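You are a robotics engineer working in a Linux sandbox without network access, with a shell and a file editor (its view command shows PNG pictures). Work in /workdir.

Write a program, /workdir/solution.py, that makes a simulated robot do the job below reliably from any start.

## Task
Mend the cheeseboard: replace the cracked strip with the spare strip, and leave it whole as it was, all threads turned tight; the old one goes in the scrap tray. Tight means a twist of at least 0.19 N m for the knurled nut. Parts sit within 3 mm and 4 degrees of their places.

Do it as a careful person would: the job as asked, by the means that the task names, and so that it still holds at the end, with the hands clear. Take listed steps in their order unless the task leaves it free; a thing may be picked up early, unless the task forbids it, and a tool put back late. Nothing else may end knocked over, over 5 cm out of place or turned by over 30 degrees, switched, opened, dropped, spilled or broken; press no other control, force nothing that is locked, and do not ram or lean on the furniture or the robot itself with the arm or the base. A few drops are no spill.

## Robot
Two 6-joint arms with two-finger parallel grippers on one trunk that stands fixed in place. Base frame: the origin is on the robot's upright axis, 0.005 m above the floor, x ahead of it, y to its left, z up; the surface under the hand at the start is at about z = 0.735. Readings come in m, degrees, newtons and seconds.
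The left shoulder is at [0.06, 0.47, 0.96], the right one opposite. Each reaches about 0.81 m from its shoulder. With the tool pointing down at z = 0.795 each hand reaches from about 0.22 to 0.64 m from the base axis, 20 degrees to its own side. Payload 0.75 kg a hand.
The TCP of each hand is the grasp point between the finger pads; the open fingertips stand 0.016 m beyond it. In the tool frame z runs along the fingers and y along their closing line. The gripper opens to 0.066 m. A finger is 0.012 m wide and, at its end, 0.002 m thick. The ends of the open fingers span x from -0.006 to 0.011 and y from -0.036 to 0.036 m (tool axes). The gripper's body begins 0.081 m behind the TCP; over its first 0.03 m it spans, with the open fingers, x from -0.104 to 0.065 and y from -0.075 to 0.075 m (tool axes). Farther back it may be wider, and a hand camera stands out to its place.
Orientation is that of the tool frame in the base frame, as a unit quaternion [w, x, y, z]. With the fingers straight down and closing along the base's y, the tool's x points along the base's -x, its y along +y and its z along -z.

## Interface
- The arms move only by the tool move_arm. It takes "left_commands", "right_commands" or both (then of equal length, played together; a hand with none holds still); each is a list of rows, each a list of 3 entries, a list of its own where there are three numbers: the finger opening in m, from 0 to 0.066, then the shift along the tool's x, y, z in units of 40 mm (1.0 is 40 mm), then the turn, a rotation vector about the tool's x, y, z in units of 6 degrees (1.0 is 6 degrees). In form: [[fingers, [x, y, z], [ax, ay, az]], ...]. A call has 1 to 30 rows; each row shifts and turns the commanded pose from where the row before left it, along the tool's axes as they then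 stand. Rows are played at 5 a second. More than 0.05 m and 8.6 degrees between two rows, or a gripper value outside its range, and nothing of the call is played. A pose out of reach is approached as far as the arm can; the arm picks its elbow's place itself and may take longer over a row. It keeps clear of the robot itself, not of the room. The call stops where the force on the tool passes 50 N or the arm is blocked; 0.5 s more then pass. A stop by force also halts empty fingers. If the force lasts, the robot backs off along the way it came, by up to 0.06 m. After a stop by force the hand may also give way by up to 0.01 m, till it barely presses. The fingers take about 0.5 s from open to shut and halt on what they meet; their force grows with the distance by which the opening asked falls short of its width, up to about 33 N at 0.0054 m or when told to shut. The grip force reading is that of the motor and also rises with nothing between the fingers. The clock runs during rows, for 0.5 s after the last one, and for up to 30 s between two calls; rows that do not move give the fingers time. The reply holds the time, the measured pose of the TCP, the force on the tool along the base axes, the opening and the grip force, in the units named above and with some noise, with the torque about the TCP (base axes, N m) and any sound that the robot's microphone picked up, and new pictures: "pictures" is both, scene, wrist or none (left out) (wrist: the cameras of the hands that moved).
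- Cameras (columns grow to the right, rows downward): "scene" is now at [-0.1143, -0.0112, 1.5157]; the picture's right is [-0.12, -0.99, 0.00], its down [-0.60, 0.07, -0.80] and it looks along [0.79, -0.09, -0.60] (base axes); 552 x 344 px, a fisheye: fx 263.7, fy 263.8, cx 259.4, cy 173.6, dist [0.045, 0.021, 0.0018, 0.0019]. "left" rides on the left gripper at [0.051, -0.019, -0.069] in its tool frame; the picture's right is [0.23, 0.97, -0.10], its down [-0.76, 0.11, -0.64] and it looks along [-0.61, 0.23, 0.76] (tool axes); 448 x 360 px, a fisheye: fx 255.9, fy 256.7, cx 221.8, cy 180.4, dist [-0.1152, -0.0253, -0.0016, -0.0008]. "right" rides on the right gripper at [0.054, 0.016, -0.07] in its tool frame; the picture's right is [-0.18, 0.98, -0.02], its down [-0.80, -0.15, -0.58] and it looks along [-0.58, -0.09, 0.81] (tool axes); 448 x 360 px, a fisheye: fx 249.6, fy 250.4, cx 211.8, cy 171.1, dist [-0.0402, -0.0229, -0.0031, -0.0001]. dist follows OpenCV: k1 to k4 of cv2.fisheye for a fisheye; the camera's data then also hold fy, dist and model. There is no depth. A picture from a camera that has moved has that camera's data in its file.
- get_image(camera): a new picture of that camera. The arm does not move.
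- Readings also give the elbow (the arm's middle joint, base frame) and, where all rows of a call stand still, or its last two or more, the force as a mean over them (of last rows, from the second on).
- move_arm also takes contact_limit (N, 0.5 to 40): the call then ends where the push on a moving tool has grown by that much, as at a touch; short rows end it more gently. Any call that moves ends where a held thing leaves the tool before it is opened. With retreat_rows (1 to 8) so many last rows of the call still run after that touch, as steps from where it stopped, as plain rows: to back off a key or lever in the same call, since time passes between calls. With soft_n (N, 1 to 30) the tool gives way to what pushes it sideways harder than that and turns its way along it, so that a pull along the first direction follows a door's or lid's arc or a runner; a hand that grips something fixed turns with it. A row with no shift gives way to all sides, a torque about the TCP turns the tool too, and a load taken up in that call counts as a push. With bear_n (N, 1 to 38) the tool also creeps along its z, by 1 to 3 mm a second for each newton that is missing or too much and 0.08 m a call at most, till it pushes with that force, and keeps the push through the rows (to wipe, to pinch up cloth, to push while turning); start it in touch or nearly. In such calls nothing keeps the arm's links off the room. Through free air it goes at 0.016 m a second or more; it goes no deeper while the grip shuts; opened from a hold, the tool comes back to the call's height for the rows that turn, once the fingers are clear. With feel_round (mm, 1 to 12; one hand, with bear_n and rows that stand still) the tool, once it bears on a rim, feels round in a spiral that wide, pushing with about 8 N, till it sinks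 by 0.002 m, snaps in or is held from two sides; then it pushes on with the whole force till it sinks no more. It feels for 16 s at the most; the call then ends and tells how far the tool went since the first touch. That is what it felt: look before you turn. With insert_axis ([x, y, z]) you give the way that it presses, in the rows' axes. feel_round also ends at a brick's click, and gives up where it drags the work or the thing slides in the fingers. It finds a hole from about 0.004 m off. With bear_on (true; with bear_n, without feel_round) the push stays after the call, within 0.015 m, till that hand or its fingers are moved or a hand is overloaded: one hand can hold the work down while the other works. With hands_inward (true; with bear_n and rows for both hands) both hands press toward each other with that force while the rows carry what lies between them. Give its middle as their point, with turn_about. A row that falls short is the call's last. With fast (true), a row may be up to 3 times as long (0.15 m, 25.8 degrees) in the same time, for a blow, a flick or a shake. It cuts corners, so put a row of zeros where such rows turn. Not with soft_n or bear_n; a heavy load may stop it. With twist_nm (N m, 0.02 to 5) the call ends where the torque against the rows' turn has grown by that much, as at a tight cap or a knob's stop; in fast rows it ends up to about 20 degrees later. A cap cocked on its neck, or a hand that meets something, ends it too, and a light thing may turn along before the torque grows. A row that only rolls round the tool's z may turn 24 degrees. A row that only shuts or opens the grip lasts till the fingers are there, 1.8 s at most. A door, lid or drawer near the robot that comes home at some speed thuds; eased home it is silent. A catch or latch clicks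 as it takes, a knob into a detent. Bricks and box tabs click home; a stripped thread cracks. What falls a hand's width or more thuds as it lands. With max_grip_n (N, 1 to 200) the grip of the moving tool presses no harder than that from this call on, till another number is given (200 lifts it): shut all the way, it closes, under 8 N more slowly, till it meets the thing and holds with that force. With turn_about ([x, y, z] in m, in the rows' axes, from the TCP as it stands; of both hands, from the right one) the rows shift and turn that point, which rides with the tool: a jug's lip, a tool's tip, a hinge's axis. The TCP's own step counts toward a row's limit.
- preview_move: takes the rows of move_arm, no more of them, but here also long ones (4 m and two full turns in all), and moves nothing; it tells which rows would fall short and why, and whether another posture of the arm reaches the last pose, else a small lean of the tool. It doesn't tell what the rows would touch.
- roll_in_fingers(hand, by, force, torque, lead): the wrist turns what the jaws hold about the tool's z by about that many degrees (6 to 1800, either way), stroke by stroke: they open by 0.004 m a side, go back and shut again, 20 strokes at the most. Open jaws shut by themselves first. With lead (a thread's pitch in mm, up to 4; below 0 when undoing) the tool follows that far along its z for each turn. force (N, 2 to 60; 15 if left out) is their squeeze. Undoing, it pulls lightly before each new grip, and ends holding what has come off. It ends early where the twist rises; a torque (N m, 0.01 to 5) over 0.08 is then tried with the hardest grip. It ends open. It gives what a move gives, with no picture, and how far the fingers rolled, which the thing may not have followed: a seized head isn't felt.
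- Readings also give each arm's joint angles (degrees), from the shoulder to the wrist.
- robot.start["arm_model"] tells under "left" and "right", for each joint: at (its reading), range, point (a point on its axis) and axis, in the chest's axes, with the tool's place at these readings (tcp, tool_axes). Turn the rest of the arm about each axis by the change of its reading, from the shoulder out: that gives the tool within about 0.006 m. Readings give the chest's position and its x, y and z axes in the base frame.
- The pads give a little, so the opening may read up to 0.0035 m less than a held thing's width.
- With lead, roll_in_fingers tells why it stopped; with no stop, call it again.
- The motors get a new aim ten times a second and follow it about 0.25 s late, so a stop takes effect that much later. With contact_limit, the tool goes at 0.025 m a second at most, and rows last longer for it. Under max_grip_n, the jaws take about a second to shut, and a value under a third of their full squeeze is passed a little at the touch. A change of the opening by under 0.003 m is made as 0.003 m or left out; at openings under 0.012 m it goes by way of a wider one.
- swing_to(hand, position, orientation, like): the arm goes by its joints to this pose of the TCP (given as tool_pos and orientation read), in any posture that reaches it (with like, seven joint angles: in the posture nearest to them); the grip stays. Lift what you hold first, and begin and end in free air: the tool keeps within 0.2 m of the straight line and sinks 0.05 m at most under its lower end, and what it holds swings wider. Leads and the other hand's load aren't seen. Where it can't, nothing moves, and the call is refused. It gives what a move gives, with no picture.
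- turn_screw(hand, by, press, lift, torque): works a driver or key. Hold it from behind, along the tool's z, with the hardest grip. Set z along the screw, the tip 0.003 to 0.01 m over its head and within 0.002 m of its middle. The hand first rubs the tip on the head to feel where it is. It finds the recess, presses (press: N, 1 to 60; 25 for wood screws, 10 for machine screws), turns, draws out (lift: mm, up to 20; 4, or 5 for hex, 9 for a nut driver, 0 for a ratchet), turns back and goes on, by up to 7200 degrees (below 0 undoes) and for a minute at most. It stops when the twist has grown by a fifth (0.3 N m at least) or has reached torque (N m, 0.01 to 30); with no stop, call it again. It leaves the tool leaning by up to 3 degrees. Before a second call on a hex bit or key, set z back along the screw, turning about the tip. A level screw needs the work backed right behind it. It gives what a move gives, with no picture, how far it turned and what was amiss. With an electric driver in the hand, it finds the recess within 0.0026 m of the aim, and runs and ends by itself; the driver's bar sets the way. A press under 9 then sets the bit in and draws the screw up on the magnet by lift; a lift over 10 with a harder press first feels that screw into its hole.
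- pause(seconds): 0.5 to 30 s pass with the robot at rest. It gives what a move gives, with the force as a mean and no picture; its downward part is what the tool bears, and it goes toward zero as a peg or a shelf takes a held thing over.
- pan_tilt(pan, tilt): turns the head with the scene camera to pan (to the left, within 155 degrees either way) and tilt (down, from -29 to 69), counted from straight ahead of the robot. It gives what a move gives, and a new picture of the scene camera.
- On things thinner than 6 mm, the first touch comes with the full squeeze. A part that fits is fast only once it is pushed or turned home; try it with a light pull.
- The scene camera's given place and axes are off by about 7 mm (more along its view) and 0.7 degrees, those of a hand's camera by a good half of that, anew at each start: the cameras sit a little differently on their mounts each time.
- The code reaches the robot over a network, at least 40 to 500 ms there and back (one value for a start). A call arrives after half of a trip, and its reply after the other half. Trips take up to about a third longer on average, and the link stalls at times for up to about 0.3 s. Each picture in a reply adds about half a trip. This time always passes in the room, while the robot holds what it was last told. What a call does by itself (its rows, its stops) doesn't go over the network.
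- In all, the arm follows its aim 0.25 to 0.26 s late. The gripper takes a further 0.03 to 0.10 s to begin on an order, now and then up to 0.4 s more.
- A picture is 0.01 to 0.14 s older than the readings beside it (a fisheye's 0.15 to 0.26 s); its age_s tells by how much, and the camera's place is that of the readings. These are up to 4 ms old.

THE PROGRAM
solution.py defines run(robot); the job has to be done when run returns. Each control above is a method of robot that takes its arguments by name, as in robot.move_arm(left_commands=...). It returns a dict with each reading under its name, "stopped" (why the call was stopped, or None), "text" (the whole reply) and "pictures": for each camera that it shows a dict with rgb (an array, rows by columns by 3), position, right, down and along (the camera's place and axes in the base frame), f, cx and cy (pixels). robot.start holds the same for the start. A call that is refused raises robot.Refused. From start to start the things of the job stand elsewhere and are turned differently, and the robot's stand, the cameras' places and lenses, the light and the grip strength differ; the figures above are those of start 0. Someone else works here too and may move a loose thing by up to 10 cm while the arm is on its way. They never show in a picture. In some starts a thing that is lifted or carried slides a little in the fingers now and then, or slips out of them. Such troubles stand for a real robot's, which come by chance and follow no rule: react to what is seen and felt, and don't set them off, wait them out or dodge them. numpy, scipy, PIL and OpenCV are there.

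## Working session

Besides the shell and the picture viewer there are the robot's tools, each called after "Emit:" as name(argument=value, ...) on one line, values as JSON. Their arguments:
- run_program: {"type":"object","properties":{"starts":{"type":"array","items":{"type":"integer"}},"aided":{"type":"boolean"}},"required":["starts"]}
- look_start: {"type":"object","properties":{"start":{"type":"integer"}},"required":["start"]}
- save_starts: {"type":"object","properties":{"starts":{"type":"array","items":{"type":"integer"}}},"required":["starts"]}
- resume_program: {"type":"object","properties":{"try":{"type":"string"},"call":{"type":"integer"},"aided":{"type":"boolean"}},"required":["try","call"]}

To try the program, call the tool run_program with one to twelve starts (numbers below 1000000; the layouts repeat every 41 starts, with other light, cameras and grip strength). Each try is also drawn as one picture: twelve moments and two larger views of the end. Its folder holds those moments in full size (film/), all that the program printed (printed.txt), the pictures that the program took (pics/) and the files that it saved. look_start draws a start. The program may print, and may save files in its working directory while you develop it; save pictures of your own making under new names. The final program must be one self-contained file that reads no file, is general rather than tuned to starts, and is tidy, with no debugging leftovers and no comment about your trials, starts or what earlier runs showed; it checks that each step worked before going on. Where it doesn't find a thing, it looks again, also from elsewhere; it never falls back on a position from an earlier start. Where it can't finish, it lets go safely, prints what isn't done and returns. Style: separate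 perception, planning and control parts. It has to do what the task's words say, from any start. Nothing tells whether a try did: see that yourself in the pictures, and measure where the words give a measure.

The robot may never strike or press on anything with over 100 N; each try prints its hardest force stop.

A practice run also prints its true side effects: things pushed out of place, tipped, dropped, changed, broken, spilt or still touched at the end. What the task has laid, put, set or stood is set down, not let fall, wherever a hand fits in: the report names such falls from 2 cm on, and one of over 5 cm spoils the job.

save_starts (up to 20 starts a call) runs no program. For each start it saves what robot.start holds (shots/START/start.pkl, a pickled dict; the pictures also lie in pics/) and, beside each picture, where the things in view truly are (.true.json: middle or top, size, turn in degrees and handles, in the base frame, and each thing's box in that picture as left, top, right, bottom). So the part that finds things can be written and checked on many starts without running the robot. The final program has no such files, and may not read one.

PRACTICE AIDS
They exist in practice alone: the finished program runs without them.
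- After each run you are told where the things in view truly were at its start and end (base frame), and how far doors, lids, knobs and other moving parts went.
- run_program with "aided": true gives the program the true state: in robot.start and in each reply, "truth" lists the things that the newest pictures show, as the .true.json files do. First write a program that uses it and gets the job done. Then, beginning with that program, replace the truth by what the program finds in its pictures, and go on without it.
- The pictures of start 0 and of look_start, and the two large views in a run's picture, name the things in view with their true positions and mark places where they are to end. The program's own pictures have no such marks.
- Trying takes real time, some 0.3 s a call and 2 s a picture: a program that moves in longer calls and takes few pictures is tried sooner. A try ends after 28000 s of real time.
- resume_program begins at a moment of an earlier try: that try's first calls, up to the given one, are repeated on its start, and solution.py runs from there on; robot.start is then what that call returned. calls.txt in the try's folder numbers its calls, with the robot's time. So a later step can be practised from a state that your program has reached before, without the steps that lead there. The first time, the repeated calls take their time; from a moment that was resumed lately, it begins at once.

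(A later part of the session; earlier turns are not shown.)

Emit:
run_program(starts=[197,41,76,61,45], aided=true)

```text
start 197: the program ran to its end; ended at 1204 s after 538 calls; force stops 0; side effects: the hand isn't clear of striped nut2; picture: runs/052_start197/film.png
truly, at the start (base frame, m): rod strip middle [0.479, 0.146, 0.845], turned -86.0 degrees; padauk board strip middle [0.479, 0.146, 0.784], turned -86.0 degrees; maple board strip middle [0.479, 0.146, 0.805], turned -86.0 degrees; spare strip middle [0.524, 0.445, 0.761], turned -86.0 degrees; maple board strip middle [0.479, 0.146, 0.874], turned -86.0 degrees; handle strip middle [0.479, 0.146, 0.911], turned -86.0 degrees; knurled nut middle [0.474, 0.225, 0.942], turned -86.0 degrees; knurled nut middle [0.484, 0.068, 0.942], turned -86.0 degrees; cracked strip middle [0.479, 0.146, 0.84], turned -86.0 degrees; scrap tray top [0.359, -0.12, 0.735], turned -82.0 degrees; scrap tray middle [0.359, -0.12, 0.752], turned -82.0 degrees; board cradle middle [0.479, 0.146, 0.749], turned -86.0 degrees; repair parts board middle [0.491, 0.455, 0.739], turned -99.0 degrees
truly, at the end (base frame, m): rod strip middle [0.479, 0.146, 0.845], turned -86.0 degrees; padauk board strip middle [0.478, 0.146, 0.784], turned -86.0 degrees; maple board strip middle [0.478, 0.146, 0.805], turned -86.0 degrees; spare strip middle [0.524, 0.445, 0.761], turned -86.0 degrees; maple board strip middle [0.478, 0.146, 0.874], turned -86.0 degrees; handle strip middle [0.478, 0.146, 0.911], turned -86.0 degrees; knurled nut middle [0.474, 0.224, 0.942], turned -159.0 degrees; knurled nut middle [0.484, 0.067, 0.942], turned -115.0 degrees; cracked strip middle [0.478, 0.146, 0.84],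 turned -86.0 degrees; scrap tray top [0.359, -0.12, 0.735], turned -82.0 degrees; board cradle middle [0.479, 0.146, 0.749], turned -86.0 degrees; scrap tray middle [0.359, -0.12, 0.752], turned -82.0 degrees; leaflet middle [0.815, 0.118, 0.863], turned -84.0 degrees
The near nut is tight, at 0.35 N m.
The far nut is tight, at 0.35 N m.
end 538

start 41: the program ran to its end; ended at 1497 s after 681 calls; force stops 0; side effects: the hand isn't clear of striped nut2; picture: runs/052_start41/film.png
truly, at the start (base frame, m): rod strip middle [0.503, 0.077, 0.838], turned -89.0 degrees; padauk board strip middle [0.503, 0.077, 0.783], turned -89.0 degrees; maple board strip middle [0.503, 0.077, 0.802], turned -89.0 degrees; spare strip middle [0.554, 0.373, 0.763], turned -89.0 degrees; maple board strip middle [0.503, 0.077, 0.864], turned -89.0 degrees; handle strip middle [0.503, 0.077, 0.897], turned -89.0 degrees; knurled nut middle [0.502, 0.148, 0.925], turned -89.0 degrees; knurled nut middle [0.504, 0.006, 0.925], turned -89.0 degrees; cracked strip middle [0.503, 0.077, 0.833], turned -89.0 degrees; scrap tray top [0.37, -0.196, 0.739], turned -96.0 degrees; scrap tray middle [0.37, -0.196, 0.754], turned -96.0 degrees; board cradle middle [0.503, 0.077, 0.751], turned -89.0 degrees; repair parts board middle [0.469, 0.372, 0.742], turned -89.0 degrees
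truly, at the end (base frame, m): rod strip middle [0.503, 0.077, 0.838], turned -89.0 degrees; padauk board strip middle [0.503, 0.076, 0.783], turned -89.0 degrees; maple board strip middle [0.503, 0.076, 0.802], turned -89.0 degrees; spare strip middle [0.554, 0.373, 0.763], turned -89.0 degrees; maple board strip middle [0.503, 0.076, 0.864], turned -89.0 degrees; handle strip middle [0.503, 0.076, 0.897], turned -89.0 degrees; knurled nut middle [0.503, 0.147, 0.925], turned -10.0 degrees; knurled nut middle [0.504, 0.006, 0.925], turned 88.0 degrees; cracked strip middle [0.503, 0.076, 0.833], turned -89.0 degrees; scrap tray top [0.37, -0.196, 0.739], turned -96.0 degrees; board cradle middle [0.503, 0.077, 0.751], turned -89.0 degrees; leaflet middle [0.725, -0.001, 0.868], turned -78.0 degrees; scrap tray middle [0.37, -0.196, 0.754], turned -96.0 degrees; repair parts board middle [0.469, 0.372, 0.742], turned -89.0 degrees
Trying again, as the near nut slipped out.
The near nut is tight, at 0.36 N m.
The far nut is tight, at 0.35 N m.
end 681

start 76: the program ran to its end; ended at 921 s after 373 calls; force stops 0; side effects: none; picture: runs/052_start76/film.png
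truly, at the start (base frame, m): rod strip middle [0.344, 0.127, 0.851], turned -88.0 degrees; padauk board strip middle [0.344, 0.127, 0.789], turned -88.0 degrees; maple board strip middle [0.344, 0.127, 0.81], turned -88.0 degrees; spare strip middle [0.4, 0.424, 0.765], turned -88.0 degrees; maple board strip middle [0.344, 0.127, 0.88], turned -88.0 degrees; handle strip middle [0.344, 0.127, 0.918], turned -88.0 degrees; knurled nut middle [0.341, 0.207, 0.949], turned -88.0 degrees; knurled nut middle [0.346, 0.047, 0.949], turned -88.0 degrees; cracked strip middle [0.344, 0.127, 0.845], turned -88.0 degrees; scrap tray top [0.392, -0.185, 0.738], turned -69.0 degrees; board cradle middle [0.344, 0.127, 0.752], turned -88.0 degrees; leaflet middle [0.602, 0.22, 0.867], turned -96.0 degrees; repair parts board middle [0.304, 0.421, 0.742], turned -88.0 degrees; scrap tray middle [0.392, -0.185, 0.755], turned -69.0 degrees
truly, at the end (base frame, m): rod strip middle [0.344, 0.127, 0.851], turned -88.0 degrees; padauk board strip middle [0.343, 0.127, 0.789], turned -88.0 degrees; maple board strip middle [0.343, 0.127, 0.81], turned -88.0 degrees; spare strip middle [0.401, 0.424, 0.765], turned -88.0 degrees; maple board strip middle [0.343, 0.127, 0.881], turned -88.0 degrees; handle strip middle [0.343, 0.127, 0.918], turned -88.0 degrees; knurled nut middle [0.341, 0.208, 0.949], turned -31.0 degrees; knurled nut middle [0.201, 0.507, 0.752], turned -72.0 degrees; cracked strip middle [0.343, 0.127, 0.845], turned -88.0 degrees; scrap tray top [0.392, -0.185, 0.738], turned -69.0 degrees; repair parts board middle [0.305, 0.421, 0.742], turned -88.0 degrees; finishing pyramid middle [0.363, 0.808, 0.894], turned 37.0 degrees; scrap tray middle [0.392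, -0.185, 0.755], turned -69.0 degrees; board cradle middle [0.344, 0.127, 0.752], turned -88.0 degrees; workshop drawing middle [0.147, 0.946, 0.875], its own corners [[0.238, 0.855, 0.874], [0.202, 1.062, 0.875], [0.056, 1.037, 0.875], [0.092, 0.83, 0.874]], 100% lying open; oiled cherry cheese board middle [0.205, 0.926, 0.682], turned 91.0 degrees
The near nut is tight, at 0.33 N m.
Trying again, as the far nut is not seen in its place.
Trying again, as the left hand has no clear way.
Trying again, as the left hand has no clear way.
Trying again, as the left hand has no clear way.
Trying again, as the left hand has no clear way.
Trying again, as the left hand has no clear way.
Trying again, as the left hand has no clear way.
Trying again, as the left hand has no clear way.
Trying again, as the left hand has no clear way.
step 3 <run_path>.Trouble: the left hand has no clear way

start 61: the program ran to its end; ended at 2547 s after 978 calls; force stops 0; side effects: striped cradle was pushed out of place; picture: runs/052_start61/film.png
truly, at the start (base frame, m): rod strip middle [0.442, 0.036, 0.841], turned -88.0 degrees; padauk board strip middle [0.442, 0.036, 0.785], turned -88.0 degrees; maple board strip middle [0.442, 0.036, 0.804], turned -88.0 degrees; spare strip middle [0.487, 0.333, 0.764], turned -88.0 degrees; maple board strip middle [0.442, 0.036, 0.868], turned -88.0 degrees; handle strip middle [0.442, 0.036, 0.902], turned -88.0 degrees; knurled nut middle [0.439, 0.108, 0.93], turned -88.0 degrees; knurled nut middle [0.445, -0.037, 0.93], turned -88.0 degrees; cracked strip middle [0.442, 0.036, 0.836], turned -88.0 degrees; scrap tray top [0.451, -0.255, 0.74], turned -82.0 degrees; board cradle middle [0.442, 0.036, 0.752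], turned -88.0 degrees; scrap tray middle [0.451, -0.255, 0.755], turned -82.0 degrees; repair parts board middle [0.4, 0.329, 0.743], turned -88.0 degrees
truly, at the end (base frame, m): rod strip middle [0.383, -0.022, 0.851], turned -19.0 degrees; padauk board strip middle [0.388, -0.024, 0.795], turned -19.0 degrees; maple board strip middle [0.386, -0.023, 0.814], turned -19.0 degrees; spare strip middle [0.487, 0.333, 0.764], turned -88.0 degrees; maple board strip middle [0.381, -0.021, 0.878], turned -19.0 degrees; handle strip middle [0.378, -0.02, 0.912], turned -19.0 degrees; knurled nut middle [0.307, 0.005, 0.933], turned -141.0 degrees; knurled nut middle [0.443, -0.042, 0.953], turned 98.0 degrees; cracked strip middle [0.384, -0.022, 0.846], turned -19.0 degrees; scrap tray top [0.451, -0.255, 0.74], turned -82.0 degrees; board cradle middle [0.376, -0.019, 0.752], turned -19.0 degrees; repair parts board middle [0.4, 0.329, 0.743], turned -88.0 degrees; scrap tray middle [0.451, -0.255, 0.755], turned -82.0 degrees
Trying again, as the near nut slipped out.
The near nut is tight, at 0.34 N m.
Trying again, as the fingers did not shut on the far nut.
Trying again, as the cradle is not seen in its place.
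Trying again, as cannot find the cradle.
Trying again, as cannot find the cradle.
Trying again, as cannot find the cradle.
Trying again, as cannot find the cradle.
Trying again, as cannot find the cradle.
Trying again, as cannot find the cradle.
Trying again, as cannot find the cradle.
step 3 <run_path>.Trouble: cannot find the cradle

start 45: the program ran to its end; ended at 1353 s after 606 calls; force stops 0; side effects: the hand isn't clear of striped nut2; picture: runs/052_start45/film.png
truly, at the start (base frame, m): rod strip middle [0.416, 0.019, 0.848], turned -90.0 degrees; padauk board strip middle [0.416, 0.019, 0.788], turned -90.0 degrees; maple board strip middle [0.416, 0.019, 0.809], turned -90.0 degrees; spare strip middle [0.479, 0.314, 0.766], turned -90.0 degrees; maple board strip middle [0.416, 0.019, 0.877], turned -90.0 degrees; handle strip middle [0.416, 0.019, 0.913], turned -90.0 degrees; knurled nut middle [0.416, 0.096, 0.944], turned -90.0 degrees; knurled nut middle [0.416, -0.059, 0.944], turned -90.0 degrees; cracked strip middle [0.416, 0.019, 0.843], turned -90.0 degrees; scrap tray top [0.379, -0.298, 0.74], turned -91.0 degrees; board cradle middle [0.416, 0.019, 0.753], turned -90.0 degrees; scrap tray middle [0.379, -0.298, 0.756], turned -91.0 degrees; repair parts board middle [0.386, 0.314, 0.743], turned -90.0 degrees
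truly, at the end (base frame, m): rod strip middle [0.416, 0.018, 0.848], turned -90.0 degrees; padauk board strip middle [0.416, 0.018, 0.788], turned -90.0 degrees; maple board strip middle [0.416, 0.018, 0.809], turned -90.0 degrees; spare strip middle [0.479, 0.314, 0.766], turned -90.0 degrees; maple board strip middle [0.416, 0.019, 0.877], turned -90.0 degrees; handle strip middle [0.416, 0.019, 0.913], turned -90.0 degrees; knurled nut middle [0.416, 0.096, 0.944], turned 98.0 degrees; knurled nut middle [0.416, -0.059, 0.944], turned -67.0 degrees; cracked strip middle [0.416, 0.018, 0.843], turned -90.0 degrees; scrap tray top [0.379, -0.298, 0.74], turned -91.0 degrees; board cradle middle [0.416, 0.019, 0.753], turned -90.0 degrees; leaflet middle [0.678, -0.075, 0.868], turned -93.0 degrees; scrap tray middle [0.379, -0.298, 0.756], turned -91.0 degrees; repair parts board middle [0.386, 0.314, 0.743], turned -90.0 degrees
The near nut is tight, at 0.40 N m.
The far nut is tight, at 0.26 N m.
end 606
```

```bash
cd /workdir && cp v/final_c.py solution.py; for s in 197 41 45 76 61; do echo "## $s"; sed -n '/^EXP/,$p' runs/052_start$s/out.txt | grep -E "^EXP|FORCED|VERDICT| turned | pull |PRINT|seated" | sed 's/| F.*//; s/PRINT //; s/Trying again, as//' | head -32 | tr '\n' ';' | cut -c1-1100; echo; done; grep -A1 "no clear way" runs/052_start76/out.txt | grep attempt: | uniq -c | cut -c1-200
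```

```text
## 197
EXP near nut miss;FORCED miss;265 turned 12.23 ;267 pull 0 rise 12.23 seen 18.62 hand 6.30 ;VERDICT near nut True;271 turned 7.90 ;273 pull 0 rise 7.90 seen 13.69 hand 5.90 ;VERDICT near nut True;281 turned 6.16 ;284 pull 1 rise 6.16 seen 6.20 hand 4.01 ;VERDICT near nut False;353 seated 1.82 ;The near nut is tight, at 0.35 N m.;EXP far nut false;380 turned 7.62 ;FORCED false verdict;387 turned 6.93 ;389 pull 0 rise 6.93 seen 13.58 hand 6.62 ;VERDICT far nut True;404 turned 7.38 ;408 pull 2 rise 7.38 seen 7.66 hand 3.00 ;VERDICT far nut False;537 seated 1.33 ;The far nut is tight, at 0.35 N m.;end 538;

## 41
EXP near nut miss; the near nut slipped out.;FORCED miss;360 turned 10.66 ;362 pull 0 rise 10.66 seen 17.70 hand 6.09 ;VERDICT near nut True;366 turned 7.29 ;368 pull 0 rise 7.29 seen 17.57 hand 9.90 ;VERDICT near nut True;378 turned 6.72 ;384 pull 4 rise 6.72 seen 7.65 hand 5.21 ;VERDICT near nut False;455 seated 0.85 ;The near nut is tight, at 0.36 N m.;EXP far nut false;479 turned 6.26 ;FORCED false verdict;486 turned 6.26 ;488 pull 0 rise 6.26 seen 16.33 hand 9.97 ;VERDICT far nut True;501 turned 6.34 ;503 pull 0 rise 6.34 seen 6.51 hand 4.47 ;VERDICT far nut False;680 seated 0.54 ;The far nut is tight, at 0.35 N m.;end 681;

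## 45
EXP near nut miss;FORCED miss;321 turned 12.63 ;323 pull 0 rise 12.63 seen 18.47 hand 5.57 ;VERDICT near nut True;327 turned 3.82 ;329 pull 0 rise 3.82 seen 8.80 hand 3.88 ;331 pull 1 rise 3.82 seen 11.23 hand 6.99 ;333 pull 2 rise 3.82 seen 14.40 hand 9.79 ;VERDICT near nut True;349 turned 3.02 ;352 pull 1 rise 3.02 seen 3.15 hand 3.17 ;VERDICT near nut False;414 seated 0.68 ;The near nut is tight, at 0.40 N m.;EXP far nut false;443 turned 5.99 ;FORCED false verdict;450 turned 5.69 ;452 pull 0 rise 5.69 seen 14.55 hand 8.92 ;VERDICT far nut True;457 turned 5.95 ;463 pull 4 rise 5.95 seen 6.01 hand 3.73 ;VERDICT far nut False;605 seated 0.54 ;The far nut is tight, at 0.26 N m.;end 606;

## 76
EXP near nut miss;FORCED miss;226 turned 11.54 ;228 pull 0 rise 11.54 seen 19.89 hand 7.39 ;VERDICT near nut True;232 turned 8.35 ;234 pull 0 rise 8.35 seen 16.04 hand 6.18 ;VERDICT near nut True;242 turned 8.14 ;245 pull 1 rise 8.14 seen 8.51 hand 5.62 ;VERDICT near nut False;328 seated 1.18 ;The near nut is tight, at 0.33 N m.;EXP far nut false; the far nut is not seen in its place.; the left hand has no clear way.; the left hand has no clear way.; the left hand has no clear way.; the left hand has no clear way.; the left hand has no clear way.; the left hand has no clear way.; the left hand has no clear way.; the left hand has no clear way.;step 3 <run_path>.Trouble: the left hand has no clear way;

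## 61
EXP near nut miss;FORCED miss;322 turned 11.68 ;324 pull 0 rise 11.68 seen 15.75 hand 4.51 ;VERDICT near nut True; the near nut slipped out.;365 turned 5.47 ;367 pull 0 rise 5.47 seen 5.29 hand 3.51 ;VERDICT near nut False;438 seated 1.29 ;The near nut is tight, at 0.34 N m.;EXP far nut false;463 turned 6.50 ;FORCED false verdict;470 turned 23.03 ;474 pull 2 rise 23.03 seen 13.79 hand 5.24 ;VERDICT far nut False; the fingers did not shut on the far nut.; the cradle is not seen in its place.; cannot find the cradle.; cannot find the cradle.; cannot find the cradle.; cannot find the cradle.; cannot find the cradle.; cannot find the cradle.; cannot find the cradle.;step 3 <run_path>.Trouble: cannot find the cradle;

      1 attempt:2220 fit_nut:2184 fetch:2153 make_room:2169 pick_up_anyhow:1742 pick_up:1726 approach:1686 travel:1675 plan_way:1367
      1 attempt:2218 rest:1679 travel:1675 plan_way:1367
      2 attempt:2220 fit_nut:2184 fetch:2153 make_room:2169 pick_up_anyhow:1742 pick_up:1726 approach:1686 travel:1675 plan_way:1367
      1 attempt:2218 rest:1679 travel:1675 plan_way:1367
      2 attempt:2220 fit_nut:2184 fetch:2153 make_room:2169 pick_up_anyhow:1742 pick_up:1726 approach:1686 travel:1675 plan_way:1367
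      1 attempt:2218 rest:1679 travel:1675 plan_way:1367
```

```bash
cd /workdir && sed -n '/FORCED false/,$p' runs/052_start61/out.txt | head -48 | cut -c1-190; echo; sed -n '/EXP far/,$p' runs/052_start76/out.txt | grep -v "   face" | head -12 | cut -c1-200; grep -n -A50 "^def routes_between" src/c_plan.py
```

```text
FORCED false verdict
470 t 1017 lookl 0.7s  cradle:0.22 far nu:0.47 | hold [ 1.1   0.18 -7.51 -0.15 42.23 -0.07]
      truth cracked d[ -2.  13. -13.] tilt6 yaw-87.0 maple d[ -2.   9. -12.] tilt6 yaw-87.0 handle d[ -1.   6. -12.] tilt6 yaw-87.0 near nut d[-2.  4. -4.] tilt6 yaw148.0 far nut d[ 1.  2. -
470 turned 23.03 | F [-5.4, 13.7, 6.3] [-0.55, 0.0, -0.15] w 23.40
474 pull 2 rise 23.03 seen 13.79 hand 5.24 | F [-4.2, 10.6, -6.9] [-0.34, -0.04, -0.05] w 23.40
VERDICT far nut False
479 t 1026 lookl 0.1s  cradle:0.20 
      truth cracked d[ -1.  14. -12.] tilt6 yaw-88.0 maple d[ -0.  10. -12.] tilt6 yaw-88.0 handle d[ -1.   7. -12.] tilt6 yaw-88.0 near nut d[-2.  4. -4.] tilt6 yaw148.0 far nut d[ -1.   3.
489 t 1048 lookl 0.1s  tray:0.96 cradle:-0.07 
      truth cracked d[ 58.  54. -12.] tilt6 yaw-19.0 maple d[ 62.  53. -12.] tilt6 yaw-19.0 handle d[ 65.  53. -12.] tilt6 yaw-19.0 near nut d[ -2. 149. -24.] tilt6 yaw100.0 far nut d[  4.  
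PRINT Trying again, as the fingers did not shut on the far nut.
attempt:2220 fit_nut:2186 screw_down:2000 grip_nut:1906 shut_on:1703
500 t 1064 lookl 0.5s ('cradle',) tray:0.92 mat:0.61 
      truth cracked d[ 57.  52. -12.] tilt6 yaw-19.0 maple d[ 60.  50. -12.] tilt6 yaw-19.0 handle d[ 63.  50. -12.] tilt6 yaw-19.0 near nut d[ -5. 144. -24.] tilt6 yaw100.0 far nut d[  1.  
PRINT Trying again, as the cradle is not seen in its place.
attempt:2220 fit_nut:2182 come_to_nut:1895 approach:1687 look:1660 g:2319 take_in:2289 take_in:1130
   find left cradle False moved [0. 0. 0.] yaw -87 face 0  scale 0.961
   find left cradle False moved [0. 0. 0.] yaw -87 face 0  scale 0.961
   find left cradle False moved [0. 0. 0.] yaw -87 face 0  scale 0.961
   find left cradle False moved [0. 0. 0.] yaw -87 face 0  scale 0.961
   find scene cradle False moved [0. 0. 0.] yaw -87 face 0  scale 0.961
   find left cradle False moved [0. 0. 0.] yaw -87 face 0  scale 0.961
   find left cradle False moved [0. 0. 0.] yaw -87 face 0  scale 0.961
   find left cradle False moved [0. 0. 0.] yaw -87 face 0  scale 0.961
   find left cradle False moved [0. 0. 0.] yaw -87 face 0  scale 0.961
   find scene cradle False moved [0. 0. 0.] yaw -87 face 0  scale 0.961
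   find left cradle False moved [0. 0. 0.] yaw -87 face 0  scale 0.961
   find left cradle False moved [0. 0. 0.] yaw -87 face 0  scale 0.961
   find left cradle False moved [0. 0. 0.] yaw -87 face 0  scale 0.961
   find left cradle False moved [0. 0. 0.] yaw -87 face 0  scale 0.961
   find scene cradle False moved [0. 0. 0.] yaw -87 face 0  scale 0.961
   find left cradle False moved [0. 0. 0.] yaw -87 face 0  scale 0.961
   find left cradle False moved [0. 0. 0.] yaw -87 face 0  scale 0.961
   find left cradle False moved [0. 0. 0.] yaw -87 face 0  scale 0.961
   find left cradle False moved [0. 0. 0.] yaw -87 face 0  scale 0.961
PRINT Trying again, as cannot find the cradle.
attempt:2219 find_lost:2090
   find left cradle False moved [0. 0. 0.] yaw -87 face 0  scale 0.961
   find left cradle False moved [0. 0. 0.] yaw -87 face 0  scale 0.961
   find left cradle False moved [0. 0. 0.] yaw -87 face 0  scale 0.961
   find left cradle False moved [0. 0. 0.] yaw -87 face 0  scale 0.961
   find scene cradle False moved [0. 0. 0.] yaw -87 face 0  scale 0.961
   find left cradle False moved [0. 0. 0.] yaw -87 face 0  scale 0.961
   find left cradle False moved [0. 0. 0.] yaw -87 face 0  scale 0.961
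   find left cradle False moved [0. 0. 0.] yaw -87 face 0  scale 0.961
   find left cradle False moved [0. 0. 0.] yaw -87 face 0  scale 0.961
   find scene cradle False moved [0. 0. 0.] yaw -87 face 0  scale 0.961
   find left cradle False moved [0. 0. 0.] yaw -87 face 0  scale 0.961

EXP far nut false
332 t 834 lookl 0.1s ('far nut',) spare:0.56 mat:0.66 far nu:0.80 
335 t 838 lookl 0.2s ('far nut',) spare:0.67 mat:0.62 
      truth far nut d[80. 35. -3.] tilt0 yaw-72.0
PRINT Trying again, as the far nut is not seen in its place.
attempt:2220 fit_nut:2184 fetch:2155 pick_up:1726 approach:1687 look:1660 g:2319 take_in:2289 take_in:1130
   find left far nut True moved [-84. -36.  -0.] yaw 0 face 0 support 0.62 scale 1.065
348 t 876 lookl 0.5s ('far nut',) far nu:0.14 
PRINT Trying again, as the left hand has no clear way.
attempt:2220 fit_nut:2184 fetch:2153 make_room:2169 pick_up_anyhow:1742 pick_up:1726 approach:1686 travel:1675 plan_way:1367
PRINT Trying again, as the left hand has no clear way.
attempt:2218 rest:1679 travel:1675 plan_way:1367
172:def routes_between(world, side, up, over, held):
173-    """Ways across from one pose to another. A nut is best carried in front of the board, not along its top."""
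174-    board = world.pose("board")
175-    ends = apply(inverse(board), [up[:3, 3], over[:3, 3]])[:, 0]
176-    corners = np.clip(ends, -LENGTH / 2, LENGTH / 2)
177-    if held in NUTS and np.ptp(corners) > LENGTH / 2:
178-        first, last, route = world.joints_for(side, up), world.joints_for(side, over), [up]
179-        for x, share in zip(corners, (corners - ends[0]) / (ends[1] - ends[0])):
180-            q = first + share * (last - first)
181-            point = *apply(board, (x, -80 * MM, 0))[:2], up[2, 3] + share * (over - up)[2, 3]
182-            q[:5] = world.joints_for(side, pose(world.tool_at(side, q), point))[:5]
183-            route.append(world.tool_at(side, q))
184-        yield route + [over]
185-    yield [up, over]
186-    yield [up, pose(up, (up[0, 3], *over[1:3, 3])), over]
187-
188-
189-def plan_way(world, side, goal, held):
190-    """The lowest way up, across and down that keeps the hand and its load clear of everything."""
191-    start, points, boxes = world.pose(side), hand_points(OPEN), obstacles(world, (held,))
192-    if held:
193-        points = np.vstack([points, apply(inverse(start) @ world.pose(held), part_points(world, held))])
194-    level = max(start[2, 3], goal[2, 3])
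195-    ups, overs = ([raised(world, side, T, z - T[2, 3]) for z in np.unique([T[2, 3], *(level + DETOURS)])]
196-                  for T in (start, goal))
197-    routes = [route for up, over in sorted(itertools.product(ups, overs), key=lambda e: e[0][2, 3] + e[1][2, 3])
198-              for route in routes_between(world, side, up, over, held)]
199-    best, way = 0.5, None
200-    for route in routes:
201-        try:
202-            tools = [world.tool_at(side, q) for q in plan_line(world, side, route[0], route[1:])]
203-        except Trouble:
204-            continue
205-        goals = [T for T in route if min(apart(T, start)[0], apart(T, goal)[0]) > MM] + [goal]
206-        ease = min(clearance(apply(T, points), boxes)
207-                   / min(20 * MM, *(10 * MM + 0.1 * np.linalg.norm((T - end)[:3, 3]) for end in (start, goal)))
208-                   for T in tools)
209-        if ease > best and possible(plan_line, world, side, start, goals):
210-            best, way = ease, goals
211-        if best >= 1:
212-            break
213-    if way is None:
214-        raise Trouble(f"the {side} hand has no clear way")
215-    return way
216-
217-
218-def roomiest(world, name, options, ground, enough, least=MARGIN):
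219-    """Of some resting poses, each with the arms and grips that it has to suit, the first that has the most room."""
220-    boxes = obstacles(world, (name, ground, "bench"))
221-    load = [] if world.things[name].parent == "bench" else [part_points(world, name)]
222-
```

```bash
cd /workdir; cmp solution.py v/final_c.py && echo same; wc -l solution.py; diff -r src src_v7 | head -150; cat fin.sh
```

```text
same
2236 solution.py
diff -r src/b_see.py src_v7/b_see.py
963,966d962
<     def nuts_coincide(self):
<         """Whether one nut has been taken for the other."""
<         return set(NUTS) <= set(self.known) and np.linalg.norm(np.subtract(*map(self.middle, NUTS))) < 11 * MM
< 
969,970d964
<         if name in NUTS and self.nuts_coincide():
<             return False
diff -r src/e_job.py src_v7/e_job.py
314,317c314
<         """Set the held nut on its rod and turn it until the thread has caught.
< 
<         A nut that seems to come off again is turned back and pulled once more, with the camera on another side.
<         """
---
>         """Set the held nut on its rod and turn it until the thread has caught."""
323a321,323
>         def swing(azimuths, rise, learn):
>             self.expect(self.move(*(over(azimuth, rise) @ self.hold for azimuth in azimuths), learn=learn), "turn")
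> 
329,336c329,336
<             for stroke in (azimuths[-2::-1], azimuths[1:]):
<                 self.slide(*[(0, 0, -z) for z in np.linspace(0, self.rise_of(name) - pressed, 6)[1:]])
<                 self.expect(self.move(*(over(azimuth, pressed) @ self.hold for azimuth in stroke), learn=0), "turn")
<                 self.look()
<                 self.note("turned", self.rise_of(name) / MM)
<                 if not self.comes_off(name):
<                     self.leave_on_rod()
<                     return
---
>             self.slide(*[(0, 0, -z) for z in np.linspace(0, self.rise_of(name) - pressed, 6)[1:]])
>             swing(azimuths[-2::-1], pressed, 0)
>             self.look()
>             self.note("turned", self.rise_of(name) / MM)
>             if not self.comes_off(name):
>                 self.leave_on_rod()
>                 return
>             swing(azimuths, free + 12 * MM, 0.7)
Only in src: x_thr.py
#!/bin/bash
cd /workdir; ./mk.sh a_geo.py b_see.py c_plan.py d_ctl.py e_job.py
grep -v -E '^ *self\.(note|dbg)\(' solution.py > v/s.tmp && mv v/s.tmp solution.py; python3 -m py_compile solution.py
```

```bash
cd /workdir; cat src/c_plan.py
```

```text
from b_see import *


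# ======================================================================================
# Planning
# ======================================================================================

PINCH = np.array([5.5, 0, 15]) * MM
DEPTH = {"cracked": 13 * MM, "spare": 13 * MM, "maple": 13 * MM, "handle": 10 * MM,
         "near nut": 7.5 * MM, "far nut": 7.5 * MM}
OPEN, WIDE_OPEN, MARGIN = 40 * MM, 64 * MM, 4 * MM
DETOURS = np.array([0, 8, 20, 45, 90, 150]) * MM
PEDESTAL = np.array([(-0.1, -0.08, -0.2), (0.12, 0.08, 0.04)])
RAILS = np.array([(-125, -28, 0), (125, 28, 33)]) * MM
SIGN = {"left": 1, "right": -1}


def possible(plan, *arguments):
    try:
        plan(*arguments)
    except Trouble:
        return False
    return True


def grip_pose(azimuth, tilt, depth):
    """The tool's pose in the frame of a part. A positive tilt has the camera on top."""
    return shift(z=-depth) @ turn(z=azimuth) @ turn(y=-tilt) @ turn(x=np.pi) @ shift(*-PINCH)


def width_in(name, grip):
    """A part's size along the closing line of a grip."""
    return size_of(name)[np.abs(grip[:3, 1]).argmax()]


def leans(name, grip):
    """Whether a grip's closing line is not square to the sides of a strip."""
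    return name not in NUTS and np.abs(grip[:3, 1]).max() < np.cos(7 * DEG)


def opening_for(name, grip):
    return max(OPEN, width_in(name, grip) + 15 * MM)


def rest_pose(side):
    """Where a hand waits, out of the other one's way and of the head's view."""
    return shift(0.28, 0.3 * SIGN[side], 1.1) @ grip_pose(-135 * DEG * SIGN[side], 0, 0)


def reaches(world, side, tool, rise, ease=1.0):
    """Whether the arm has this pose, and the one above it, well within its range."""
    links = world.links[side]
    return all(np.all(links.leeway(world.joints_for(side, shift(z=z) @ tool)) > ease * links.EASE) for z in (0, rise))


def raised(world, side, tool, height):
    """A pose that much higher, drawn in toward the shoulder as far as elbow and wrist demand."""
    inward = unit((world.links[side].shoulder - tool[:3, 3])[:2])
    for distance in np.linspace(0, height, 20):
        goal = shift(*inward * distance, height) @ tool
        q = world.joints_for(side, goal)
        if q[2] > 10 * DEG and q[4] < 123 * DEG:
            break
    return goal


def fitting_grips(world, name):
    """The most upright grips with which the left hand can take a part along the rods, even one that has slid a little."""
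    if name in NUTS:
        tilt = Strokes(world, name).tilt
        return [grip_pose(azimuth * DEG, tilt, DEPTH[name]) for azimuth in range(0, 360, 15)]
    for ease, steepest in ((1.0, 16), (0.3, 28)):
        for tilt in range(12, steepest + 1, 2):
            grip = shift(x=2 * (tilt - 10) * MM) @ grip_pose(0, tilt * DEG, DEPTH[name])
            if reaches(world, "left", world.seat(name) @ turn(y=1.5 * DEG) @ grip, world.overlap(name) + 20 * MM, ease):
                return [grip]
    raise Trouble(f"the seat of the {name} is out of reach")


class Strokes:
    """How the left hand turns a nut: its tilt, and the azimuths between which it can sweep."""

    def __init__(self, world, name):
        self.world, self.name, plans = world, name, []
        for tilt in np.arange(0, -49, -8) * DEG:
            first, before = None, None
            for azimuth in np.arange(-360, 361, 6) * DEG:
                tool = world.seat(name) @ grip_pose(azimuth, tilt, DEPTH[name])
                q = world.joints_for("left", tool)
                if not reaches(world, "left", tool, 25 * MM):
                    first = None
                elif first is None or np.abs(q - before).max() > 30 * DEG:
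                    first = azimuth
                elif azimuth - first > 50 * DEG:
                    plans.append((min(azimuth - first, 240 * DEG) * (1 + 0.6 * tilt), azimuth - first, tilt, first))
                before = q
        if not plans:
            raise Trouble(f"the {name} is out of reach")
        _, self.span, self.tilt, self.first = max(plans)
        self.middle, self.last = self.first + self.span / 2, self.first + self.span

    def tool(self, azimuth, rise):
        return self.world.seat(self.name) @ shift(z=rise) @ grip_pose(azimuth, self.tilt, DEPTH[self.name])

    def azimuth_of(self, tool):
        return self.middle + wrap(heading(inverse(self.world.seat(self.name)) @ tool) - self.middle)


@functools.cache
def hand_points(opening):
    """Points on the open fingers, the camera and the gripper's body."""
    share = np.linspace(0, 1, 7)[:, None, None]
    fingers = [(c[2] * share + c[3:6] * (1 - share)).reshape(-1, 3) for c in finger_corners(opening)]
    boxes = (((-45, -75, -111), (65, 75, -81)), ((35, -32, -81), (67, 32, -55)), ((-104, -25, -135), (-60, 25, -92)))
    return np.vstack(fingers + [Block(np.array(a) * MM, np.array(b) * MM, 15 * MM).lines[:, :3] for a, b in boxes])


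def part_points(world, name):
    return Block(*bounds_of(name), 10 * MM).lines[:, :3] * world.scale


def box_of(world, name):
    """A box round a thing, as the way into its frame and two corners."""
    return (inverse(world.pose(name)), *bounds_of(name) * world.scale)


def obstacles(world, but):
    """Boxes round the things, the bench and the robot's own body."""
    boxes = [box_of(world, name) for name in world.things if name not in but]
    boxes.append((inverse(world.pose("cradle")), *RAILS * world.scale))
    pedestals = [(shift(*-links.shoulder), *PEDESTAL) for links in world.links.values()]
    bench = [] if "bench" in but else [(inverse(world.pose("bench")), (-2, -2, -1), (2, 2, 0))]
    return boxes + pedestals + bench + [(np.eye(4), OWN_BASE.low, OWN_BASE.high + 12 * MM)]


def surroundings(world):
    """Boxes that a search keeps out of: the slanting leaflet behind the board, and the furniture beyond the mat."""
    leaflet = world.pose("cradle") @ shift(y=LEAFLET[0]) @ turn(x=54 * DEG)
    return [(inverse(leaflet), (-0.32, 0, -0.3), (0.32, 0.33, 0)),
            (inverse(world.pose("mat")), (-1, -1, -1), (-MAT_HALF - 0.12, 1, 0.16))]


def clearance(points, boxes):
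    gaps = []
    for back, low, high in boxes:
        local = apply(back, points)
        gaps.append(np.linalg.norm(local - np.clip(local, low, high), axis=1).min())
    return min(gaps)


def plan_line(world, side, start, goals, step=0.025):
    """Joint readings along straight lines through the goals, easing in at the end."""
    links, path = world.links[side], [world.joints_for(side, start)]
    for goal in goals:
        first, last = path[-1], world.joints_for(side, goal)
        distance, angle = apart(start, goal)[0], np.abs(last - first).max()
        count = int(max(distance / step, angle / (8 * DEG))) + 1
        shares = list(np.arange(1, count + 1) / count)
        if goal is goals[-1] and (distance / count > 5 * MM or angle / count > 3 * DEG):
            shares[-1:] = [1 - 0.45 / count, 1 - 0.15 / count, 1]
        for share in shares:
            T = world.tool_at(side, first + share * (last - first))
            T[:3, 3] = start[:3, 3] + share * (goal[:3, 3] - start[:3, 3])
            path.append(world.joints_for(side, T))
        start = goal
    leeway = links.leeway(np.array(path))
    if np.any(leeway < np.minimum(0, leeway[0] - DEG)) or np.abs(np.diff(path, axis=0)).max() > 45 * DEG:
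        raise Trouble(f"the {side} arm cannot follow a path")
    return path[1:]


def routes_between(world, side, up, over, held):
    """Ways across from one pose to another. A nut is best carried in front of the board, not along its top."""
    board = world.pose("board")
    ends = apply(inverse(board), [up[:3, 3], over[:3, 3]])[:, 0]
    corners = np.clip(ends, -LENGTH / 2, LENGTH / 2)
    if held in NUTS and np.ptp(corners) > LENGTH / 2:
        first, last, route = world.joints_for(side, up), world.joints_for(side, over), [up]
        for x, share in zip(corners, (corners - ends[0]) / (ends[1] - ends[0])):
            q = first + share * (last - first)
            point = *apply(board, (x, -80 * MM, 0))[:2], up[2, 3] + share * (over - up)[2, 3]
            q[:5] = world.joints_for(side, pose(world.tool_at(side, q), point))[:5]
            route.append(world.tool_at(side, q))
        yield route + [over]
    yield [up, over]
    yield [up, pose(up, (up[0, 3], *over[1:3, 3])), over]


def plan_way(world, side, goal, held):
    """The lowest way up, across and down that keeps the hand and its load clear of everything."""
    start, points, boxes = world.pose(side), hand_points(OPEN), obstacles(world, (held,))
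    if held:
        points = np.vstack([points, apply(inverse(start) @ world.pose(held), part_points(world, held))])
    level = max(start[2, 3], goal[2, 3])
    ups, overs = ([raised(world, side, T, z - T[2, 3]) for z in np.unique([T[2, 3], *(level + DETOURS)])]
                  for T in (start, goal))
    routes = [route for up, over in sorted(itertools.product(ups, overs), key=lambda e: e[0][2, 3] + e[1][2, 3])
              for route in routes_between(world, side, up, over, held)]
    best, way = 0.5, None
    for route in routes:
        try:
            tools = [world.tool_at(side, q) for q in plan_line(world, side, route[0], route[1:])]
        except Trouble:
            continue
        goals = [T for T in route if min(apart(T, start)[0], apart(T, goal)[0]) > MM] + [goal]
        ease = min(clearance(apply(T, points), boxes)
                   / min(20 * MM, *(10 * MM + 0.1 * np.linalg.norm((T - end)[:3, 3]) for end in (start, goal)))
                   for T in tools)
        if ease > best and possible(plan_line, world, side, start, goals):
            best, way = ease, goals
        if best >= 1:
            break
    if way is None:
        raise Trouble(f"the {side} hand has no clear way")
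    return way


def roomiest(world, name, options, ground, enough, least=MARGIN):
    """Of some resting poses, each with the arms and grips that it has to suit, the first that has the most room."""
    boxes = obstacles(world, (name, ground, "bench"))
    load = [] if world.things[name].parent == "bench" else [part_points(world, name)]

    def room(option):
        rest, grips = option
        points = np.vstack(load + [apply(grip, hand_points(opening_for(name, grip))) for _, grip in grips])
        return min(clearance(apply(rest, points), boxes), enough)

    def feasible(side, tool, ease):
        elbow, wrist, _ = world.links[side].frames(world.joints_for(side, tool))
        forearm = np.linspace(elbow[:3, 3], wrist[:3, 3], 20)
        return reaches(world, side, tool, 75 * MM, ease) and clearance(forearm, boxes) > 45 * MM

    rooms = sorted(zip(map(room, options), options), key=lambda entry: -entry[0])
    for ease, (gap, (rest, grips)) in itertools.product((1.0, 0.4) if ground == "tray" else (1.0,), rooms):
        if gap > least and all(feasible(side, rest @ grip, ease) for side, grip in grips):
            return rest, grips
    raise Trouble(f"there is no room for the {name}")


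def bench_rests(world, name, face):
    """Resting poses on the bench in front of the cradle."""
    return [world.pose("cradle") @ shift(x * MM, y * MM) @ turn(z=yaw * DEG) @ lying(name, face, world.scale)
            for yaw in (0, -10, 10) for x in range(-50, 300, 20) for y in range(-90, -156 + 2 * abs(yaw), -5)]


def plan_parking(world, name, grip, face):
    """Where a held part can wait: on the mat or, failing that, on the bench."""
    mat, scale, grips = world.pose("mat"), world.scale, [("left", grip)]
    if face:
        grips.append(("left", righting_grip(name, face, scale)))
    elif name not in NUTS:
        grips.append(("left", *fitting_grips(world, name)))
    if face and size_of(name, face)[0] < LENGTH / 2:
        places = itertools.product((0, -50, 50, -100, 100), range(100, -101, -25), range(0, 360, 30))
    elif name in NUTS:
        places = [(x, y, yaw) for x in (-115, 115, -80, 80) for y in range(25, -116, -14) for yaw in range(0, 360, 30)]
    else:
        places = [(x, y, 0) for y in (*range(40, -121, -5), 45, 50, 55) for x in (0, 25, -25, 45, -45)]
    rests = [mat @ shift(x * MM * scale, y * MM * scale, MAT_TOP * scale) @ turn(z=yaw * DEG) @ lying(name, face, scale)
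             for x, y, yaw in places]
    try:
        return roomiest(world, name, [(rest, grips) for rest in rests], "mat", (16 if name in NUTS else 28) * MM)[0]
    except Trouble:
        return roomiest(world, name, [(rest, grips) for rest in bench_rests(world, name, face)], None, 16 * MM)[0]


def plan_relay(world, name, grip, face):
    """Where on the bench the left hand can leave a strip for the right hand."""
    grips = [("left", grip), ("right", free_grips(world, "right", name, face)[0])]
    rests = [rest for rest in bench_rests(world, name, face) if abs(rest[1, 3]) < 0.15]
    rests.sort(key=lambda rest: abs(rest[1, 3]) // 0.04)
    return roomiest(world, name, [(rest, grips) for rest in rests], None, 20 * MM)[0]


def plan_scrap(world, side, name, grip, face):
    """How a held strip goes into the tray."""
    floor = world.pose("tray") @ shift(z=LEVEL["tray"] * world.scale)
    rests = [floor @ shift(x * MM, y * MM) @ turn(z=yaw) @ lying(name, face, world.scale)
             for y in (0, 12, -12) for x in (0, 8, -8) for yaw in (0, np.pi)]
    rests.sort(key=lambda rest: apart(rest, world.pose(name))[1].round(2))
    return roomiest(world, name, [(rest, [(side, grip)]) for rest in rests], "tray", 10 * MM)[0]


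def free_grips(world, side, name, face, lean=0, depth=None):
    """Grips from above on a part that rests on some face, the best first."""
    top = inverse(lying(name, face, world.scale)) @ shift(z=size_of(name, face)[2] * world.scale)
    if name in NUTS:
        depth, step, alongs = (NUT_RADIUS, 90, (3, -3)) if face % 2 else (depth or DEPTH[name], 15, (0,))
        return [top @ turn(z=azimuth * DEG) @ shift(x=along * MM) @ grip_pose(0, tilt * DEG, depth)
                for tilt in (0, 20, -20, 32, -32, 44, -44) for azimuth in range(0, 360, step) for along in alongs]
    line = top @ shift(z=-(depth or DEPTH[name])) @ turn(x=lean * DEG)
    return [line @ turn(z=azimuth) @ shift(x=along * MM) @ grip_pose(0, tilt * DEG, 0)
            for along in (-12, 20, -45, 45) for azimuth in (0, np.pi)[::SIGN[side]] for tilt in (25, 10, 40, -10, -30)]


def righted(name, face):
    """The face on which a toppled part has to rest next. A strip is righted by way of its end."""
    if name in NUTS:
        return int(face == 2)
    return 0 if face == ON_END else ON_END


def righting_grip(name, face, scale):
    """A slanting grip that suits a toppled part both as it rests now and as it has to rest next."""
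    up, back = (FACES[k][2, :3] for k in sorted((face, righted(name, face))))
    if name in NUTS:
        point, beyond = np.array([0, 0, -6.5 * MM]), 1.5 * MM
    else:
        point, beyond = bounds_of(name).mean(0) + up * (size_of(name) / 2 - 9 * MM), 3 * MM
    return pose(np.c_[-back, np.cross(back, up), up], point * scale) @ grip_pose(0, 42 * DEG, 0) @ shift(z=beyond)


def plan_grip(world, side, name, grips, least=MARGIN):
    """Of some grips on a part that stands free, the first that has room."""
    rest = world.pose(name)
    if name in NUTS:
        level = [grip for grip in grips if abs((rest @ grip)[2, 1]) < np.sin(15 * DEG)]
        grips = sorted(level, key=lambda grip: np.abs(world.joints_for(side, rest @ grip)[[3, 5]]).sum())
        grips.sort(key=lambda grip: clearance(apply(rest @ grip, hand_points(OPEN)), surroundings(world)) == 0)
    ground = world.ground(world.middle(name) - 30 * MM * rest[:3, :3] @ FACES[world.face(name)][2, :3])
    _, [(_, grip)] = roomiest(world, name, [(rest, [(side, grip)]) for grip in grips], ground, 16 * MM, least)
    return grip


def plan_free_grip(world, side, name):
    """Any grip on a part that stands free: next to other things, a shallow one or one that leans away from them."""
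    kinds = (0, None), (12, None), (-12, None), (0, 7 * MM), (24, None), (-24, None)
    for least, kind in itertools.product((MARGIN, 0.5 * MM), ((0, None), (0, 4 * MM)) if name in NUTS else kinds):
        with contextlib.suppress(Trouble):
            return plan_grip(world, side, name, free_grips(world, side, name, world.face(name), *kind), least)
    raise Trouble(f"the {name} is hemmed in or out of reach")


def plan_removal(world, name):
    """Where the left hand can bring a part that stands free."""
    return plan_parking(world, name, plan_free_grip(world, "left", name), world.face(name))


def plan_views(world, side, point):
    """Poses from which a hand's camera looks down on a point, each from another side."""
    boxes = obstacles(world, world.group(side)) + surroundings(world)
    hand, home = hand_points(WIDE_OPEN), rest_pose(side)[:2, 3]
    for azimuth, tilt, height in ((-95, 22, 0.29), (-170, 0, 0.2), (-130, 15, 0.29), (-225, -10, 0.29)):
        aslant = turn(z=SIGN[side] * azimuth * DEG) @ shift(x=height * np.tan((22 - tilt) * DEG), z=height)
        view = shift(*point[:2]) @ world.pose("bench") @ aslant @ grip_pose(0, tilt * DEG, 0)
        for share in np.arange(0, 1, 0.1):
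            tool = shift(*share * (home - view[:2, 3])) @ view
            if reaches(world, side, tool, 0) and clearance(apply(tool, hand), boxes) > 40 * MM:
                yield tool
                break


def plan_near_views(world, name):
    """Poses from which the left hand's camera sees a nut aslant or a strip from above, each from another side."""
    boxes, hand = obstacles(world, ()) + surroundings(world), hand_points(WIDE_OPEN)
    point, tilts = world.middle(name), (-28, -15) if name in NUTS else (20, 10)
    screens = obstacles(world, (name, world.ground(point), "bench", "mat", "cradle"))
    for quarter in range(0, 360, 90):
        for back, tilt, azimuth in itertools.product((50, 80, 120), tilts, range(quarter, quarter + 90, 30)):
            tool = shift(*point) @ grip_pose(azimuth * DEG, tilt * DEG, 0) @ shift(z=-back * MM)
            in_sight = clearance(np.linspace((tool @ world.mount["left"])[:3, 3], point, 30)[:-3], screens) > 5 * MM
            if in_sight and reaches(world, "left", tool, 0) and clearance(apply(tool, hand), boxes) > 18 * MM:
                yield tool
                break


def plan_close_view(world, aside):
    """A pose from which the left hand's camera sees the whole board from near by, up to so many degrees aside."""
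    for tilt, azimuth in itertools.product((25, 35, 45), range(aside, -1, -5)):
        view = world.seat("handle") @ shift(0, -aside * MM, (70 - 0.8 * aside) * MM) @ grip_pose(azimuth * DEG, tilt * DEG, 0)
        if reaches(world, "left", view, 0):
            return view
    raise Trouble("the board is out of reach")
```

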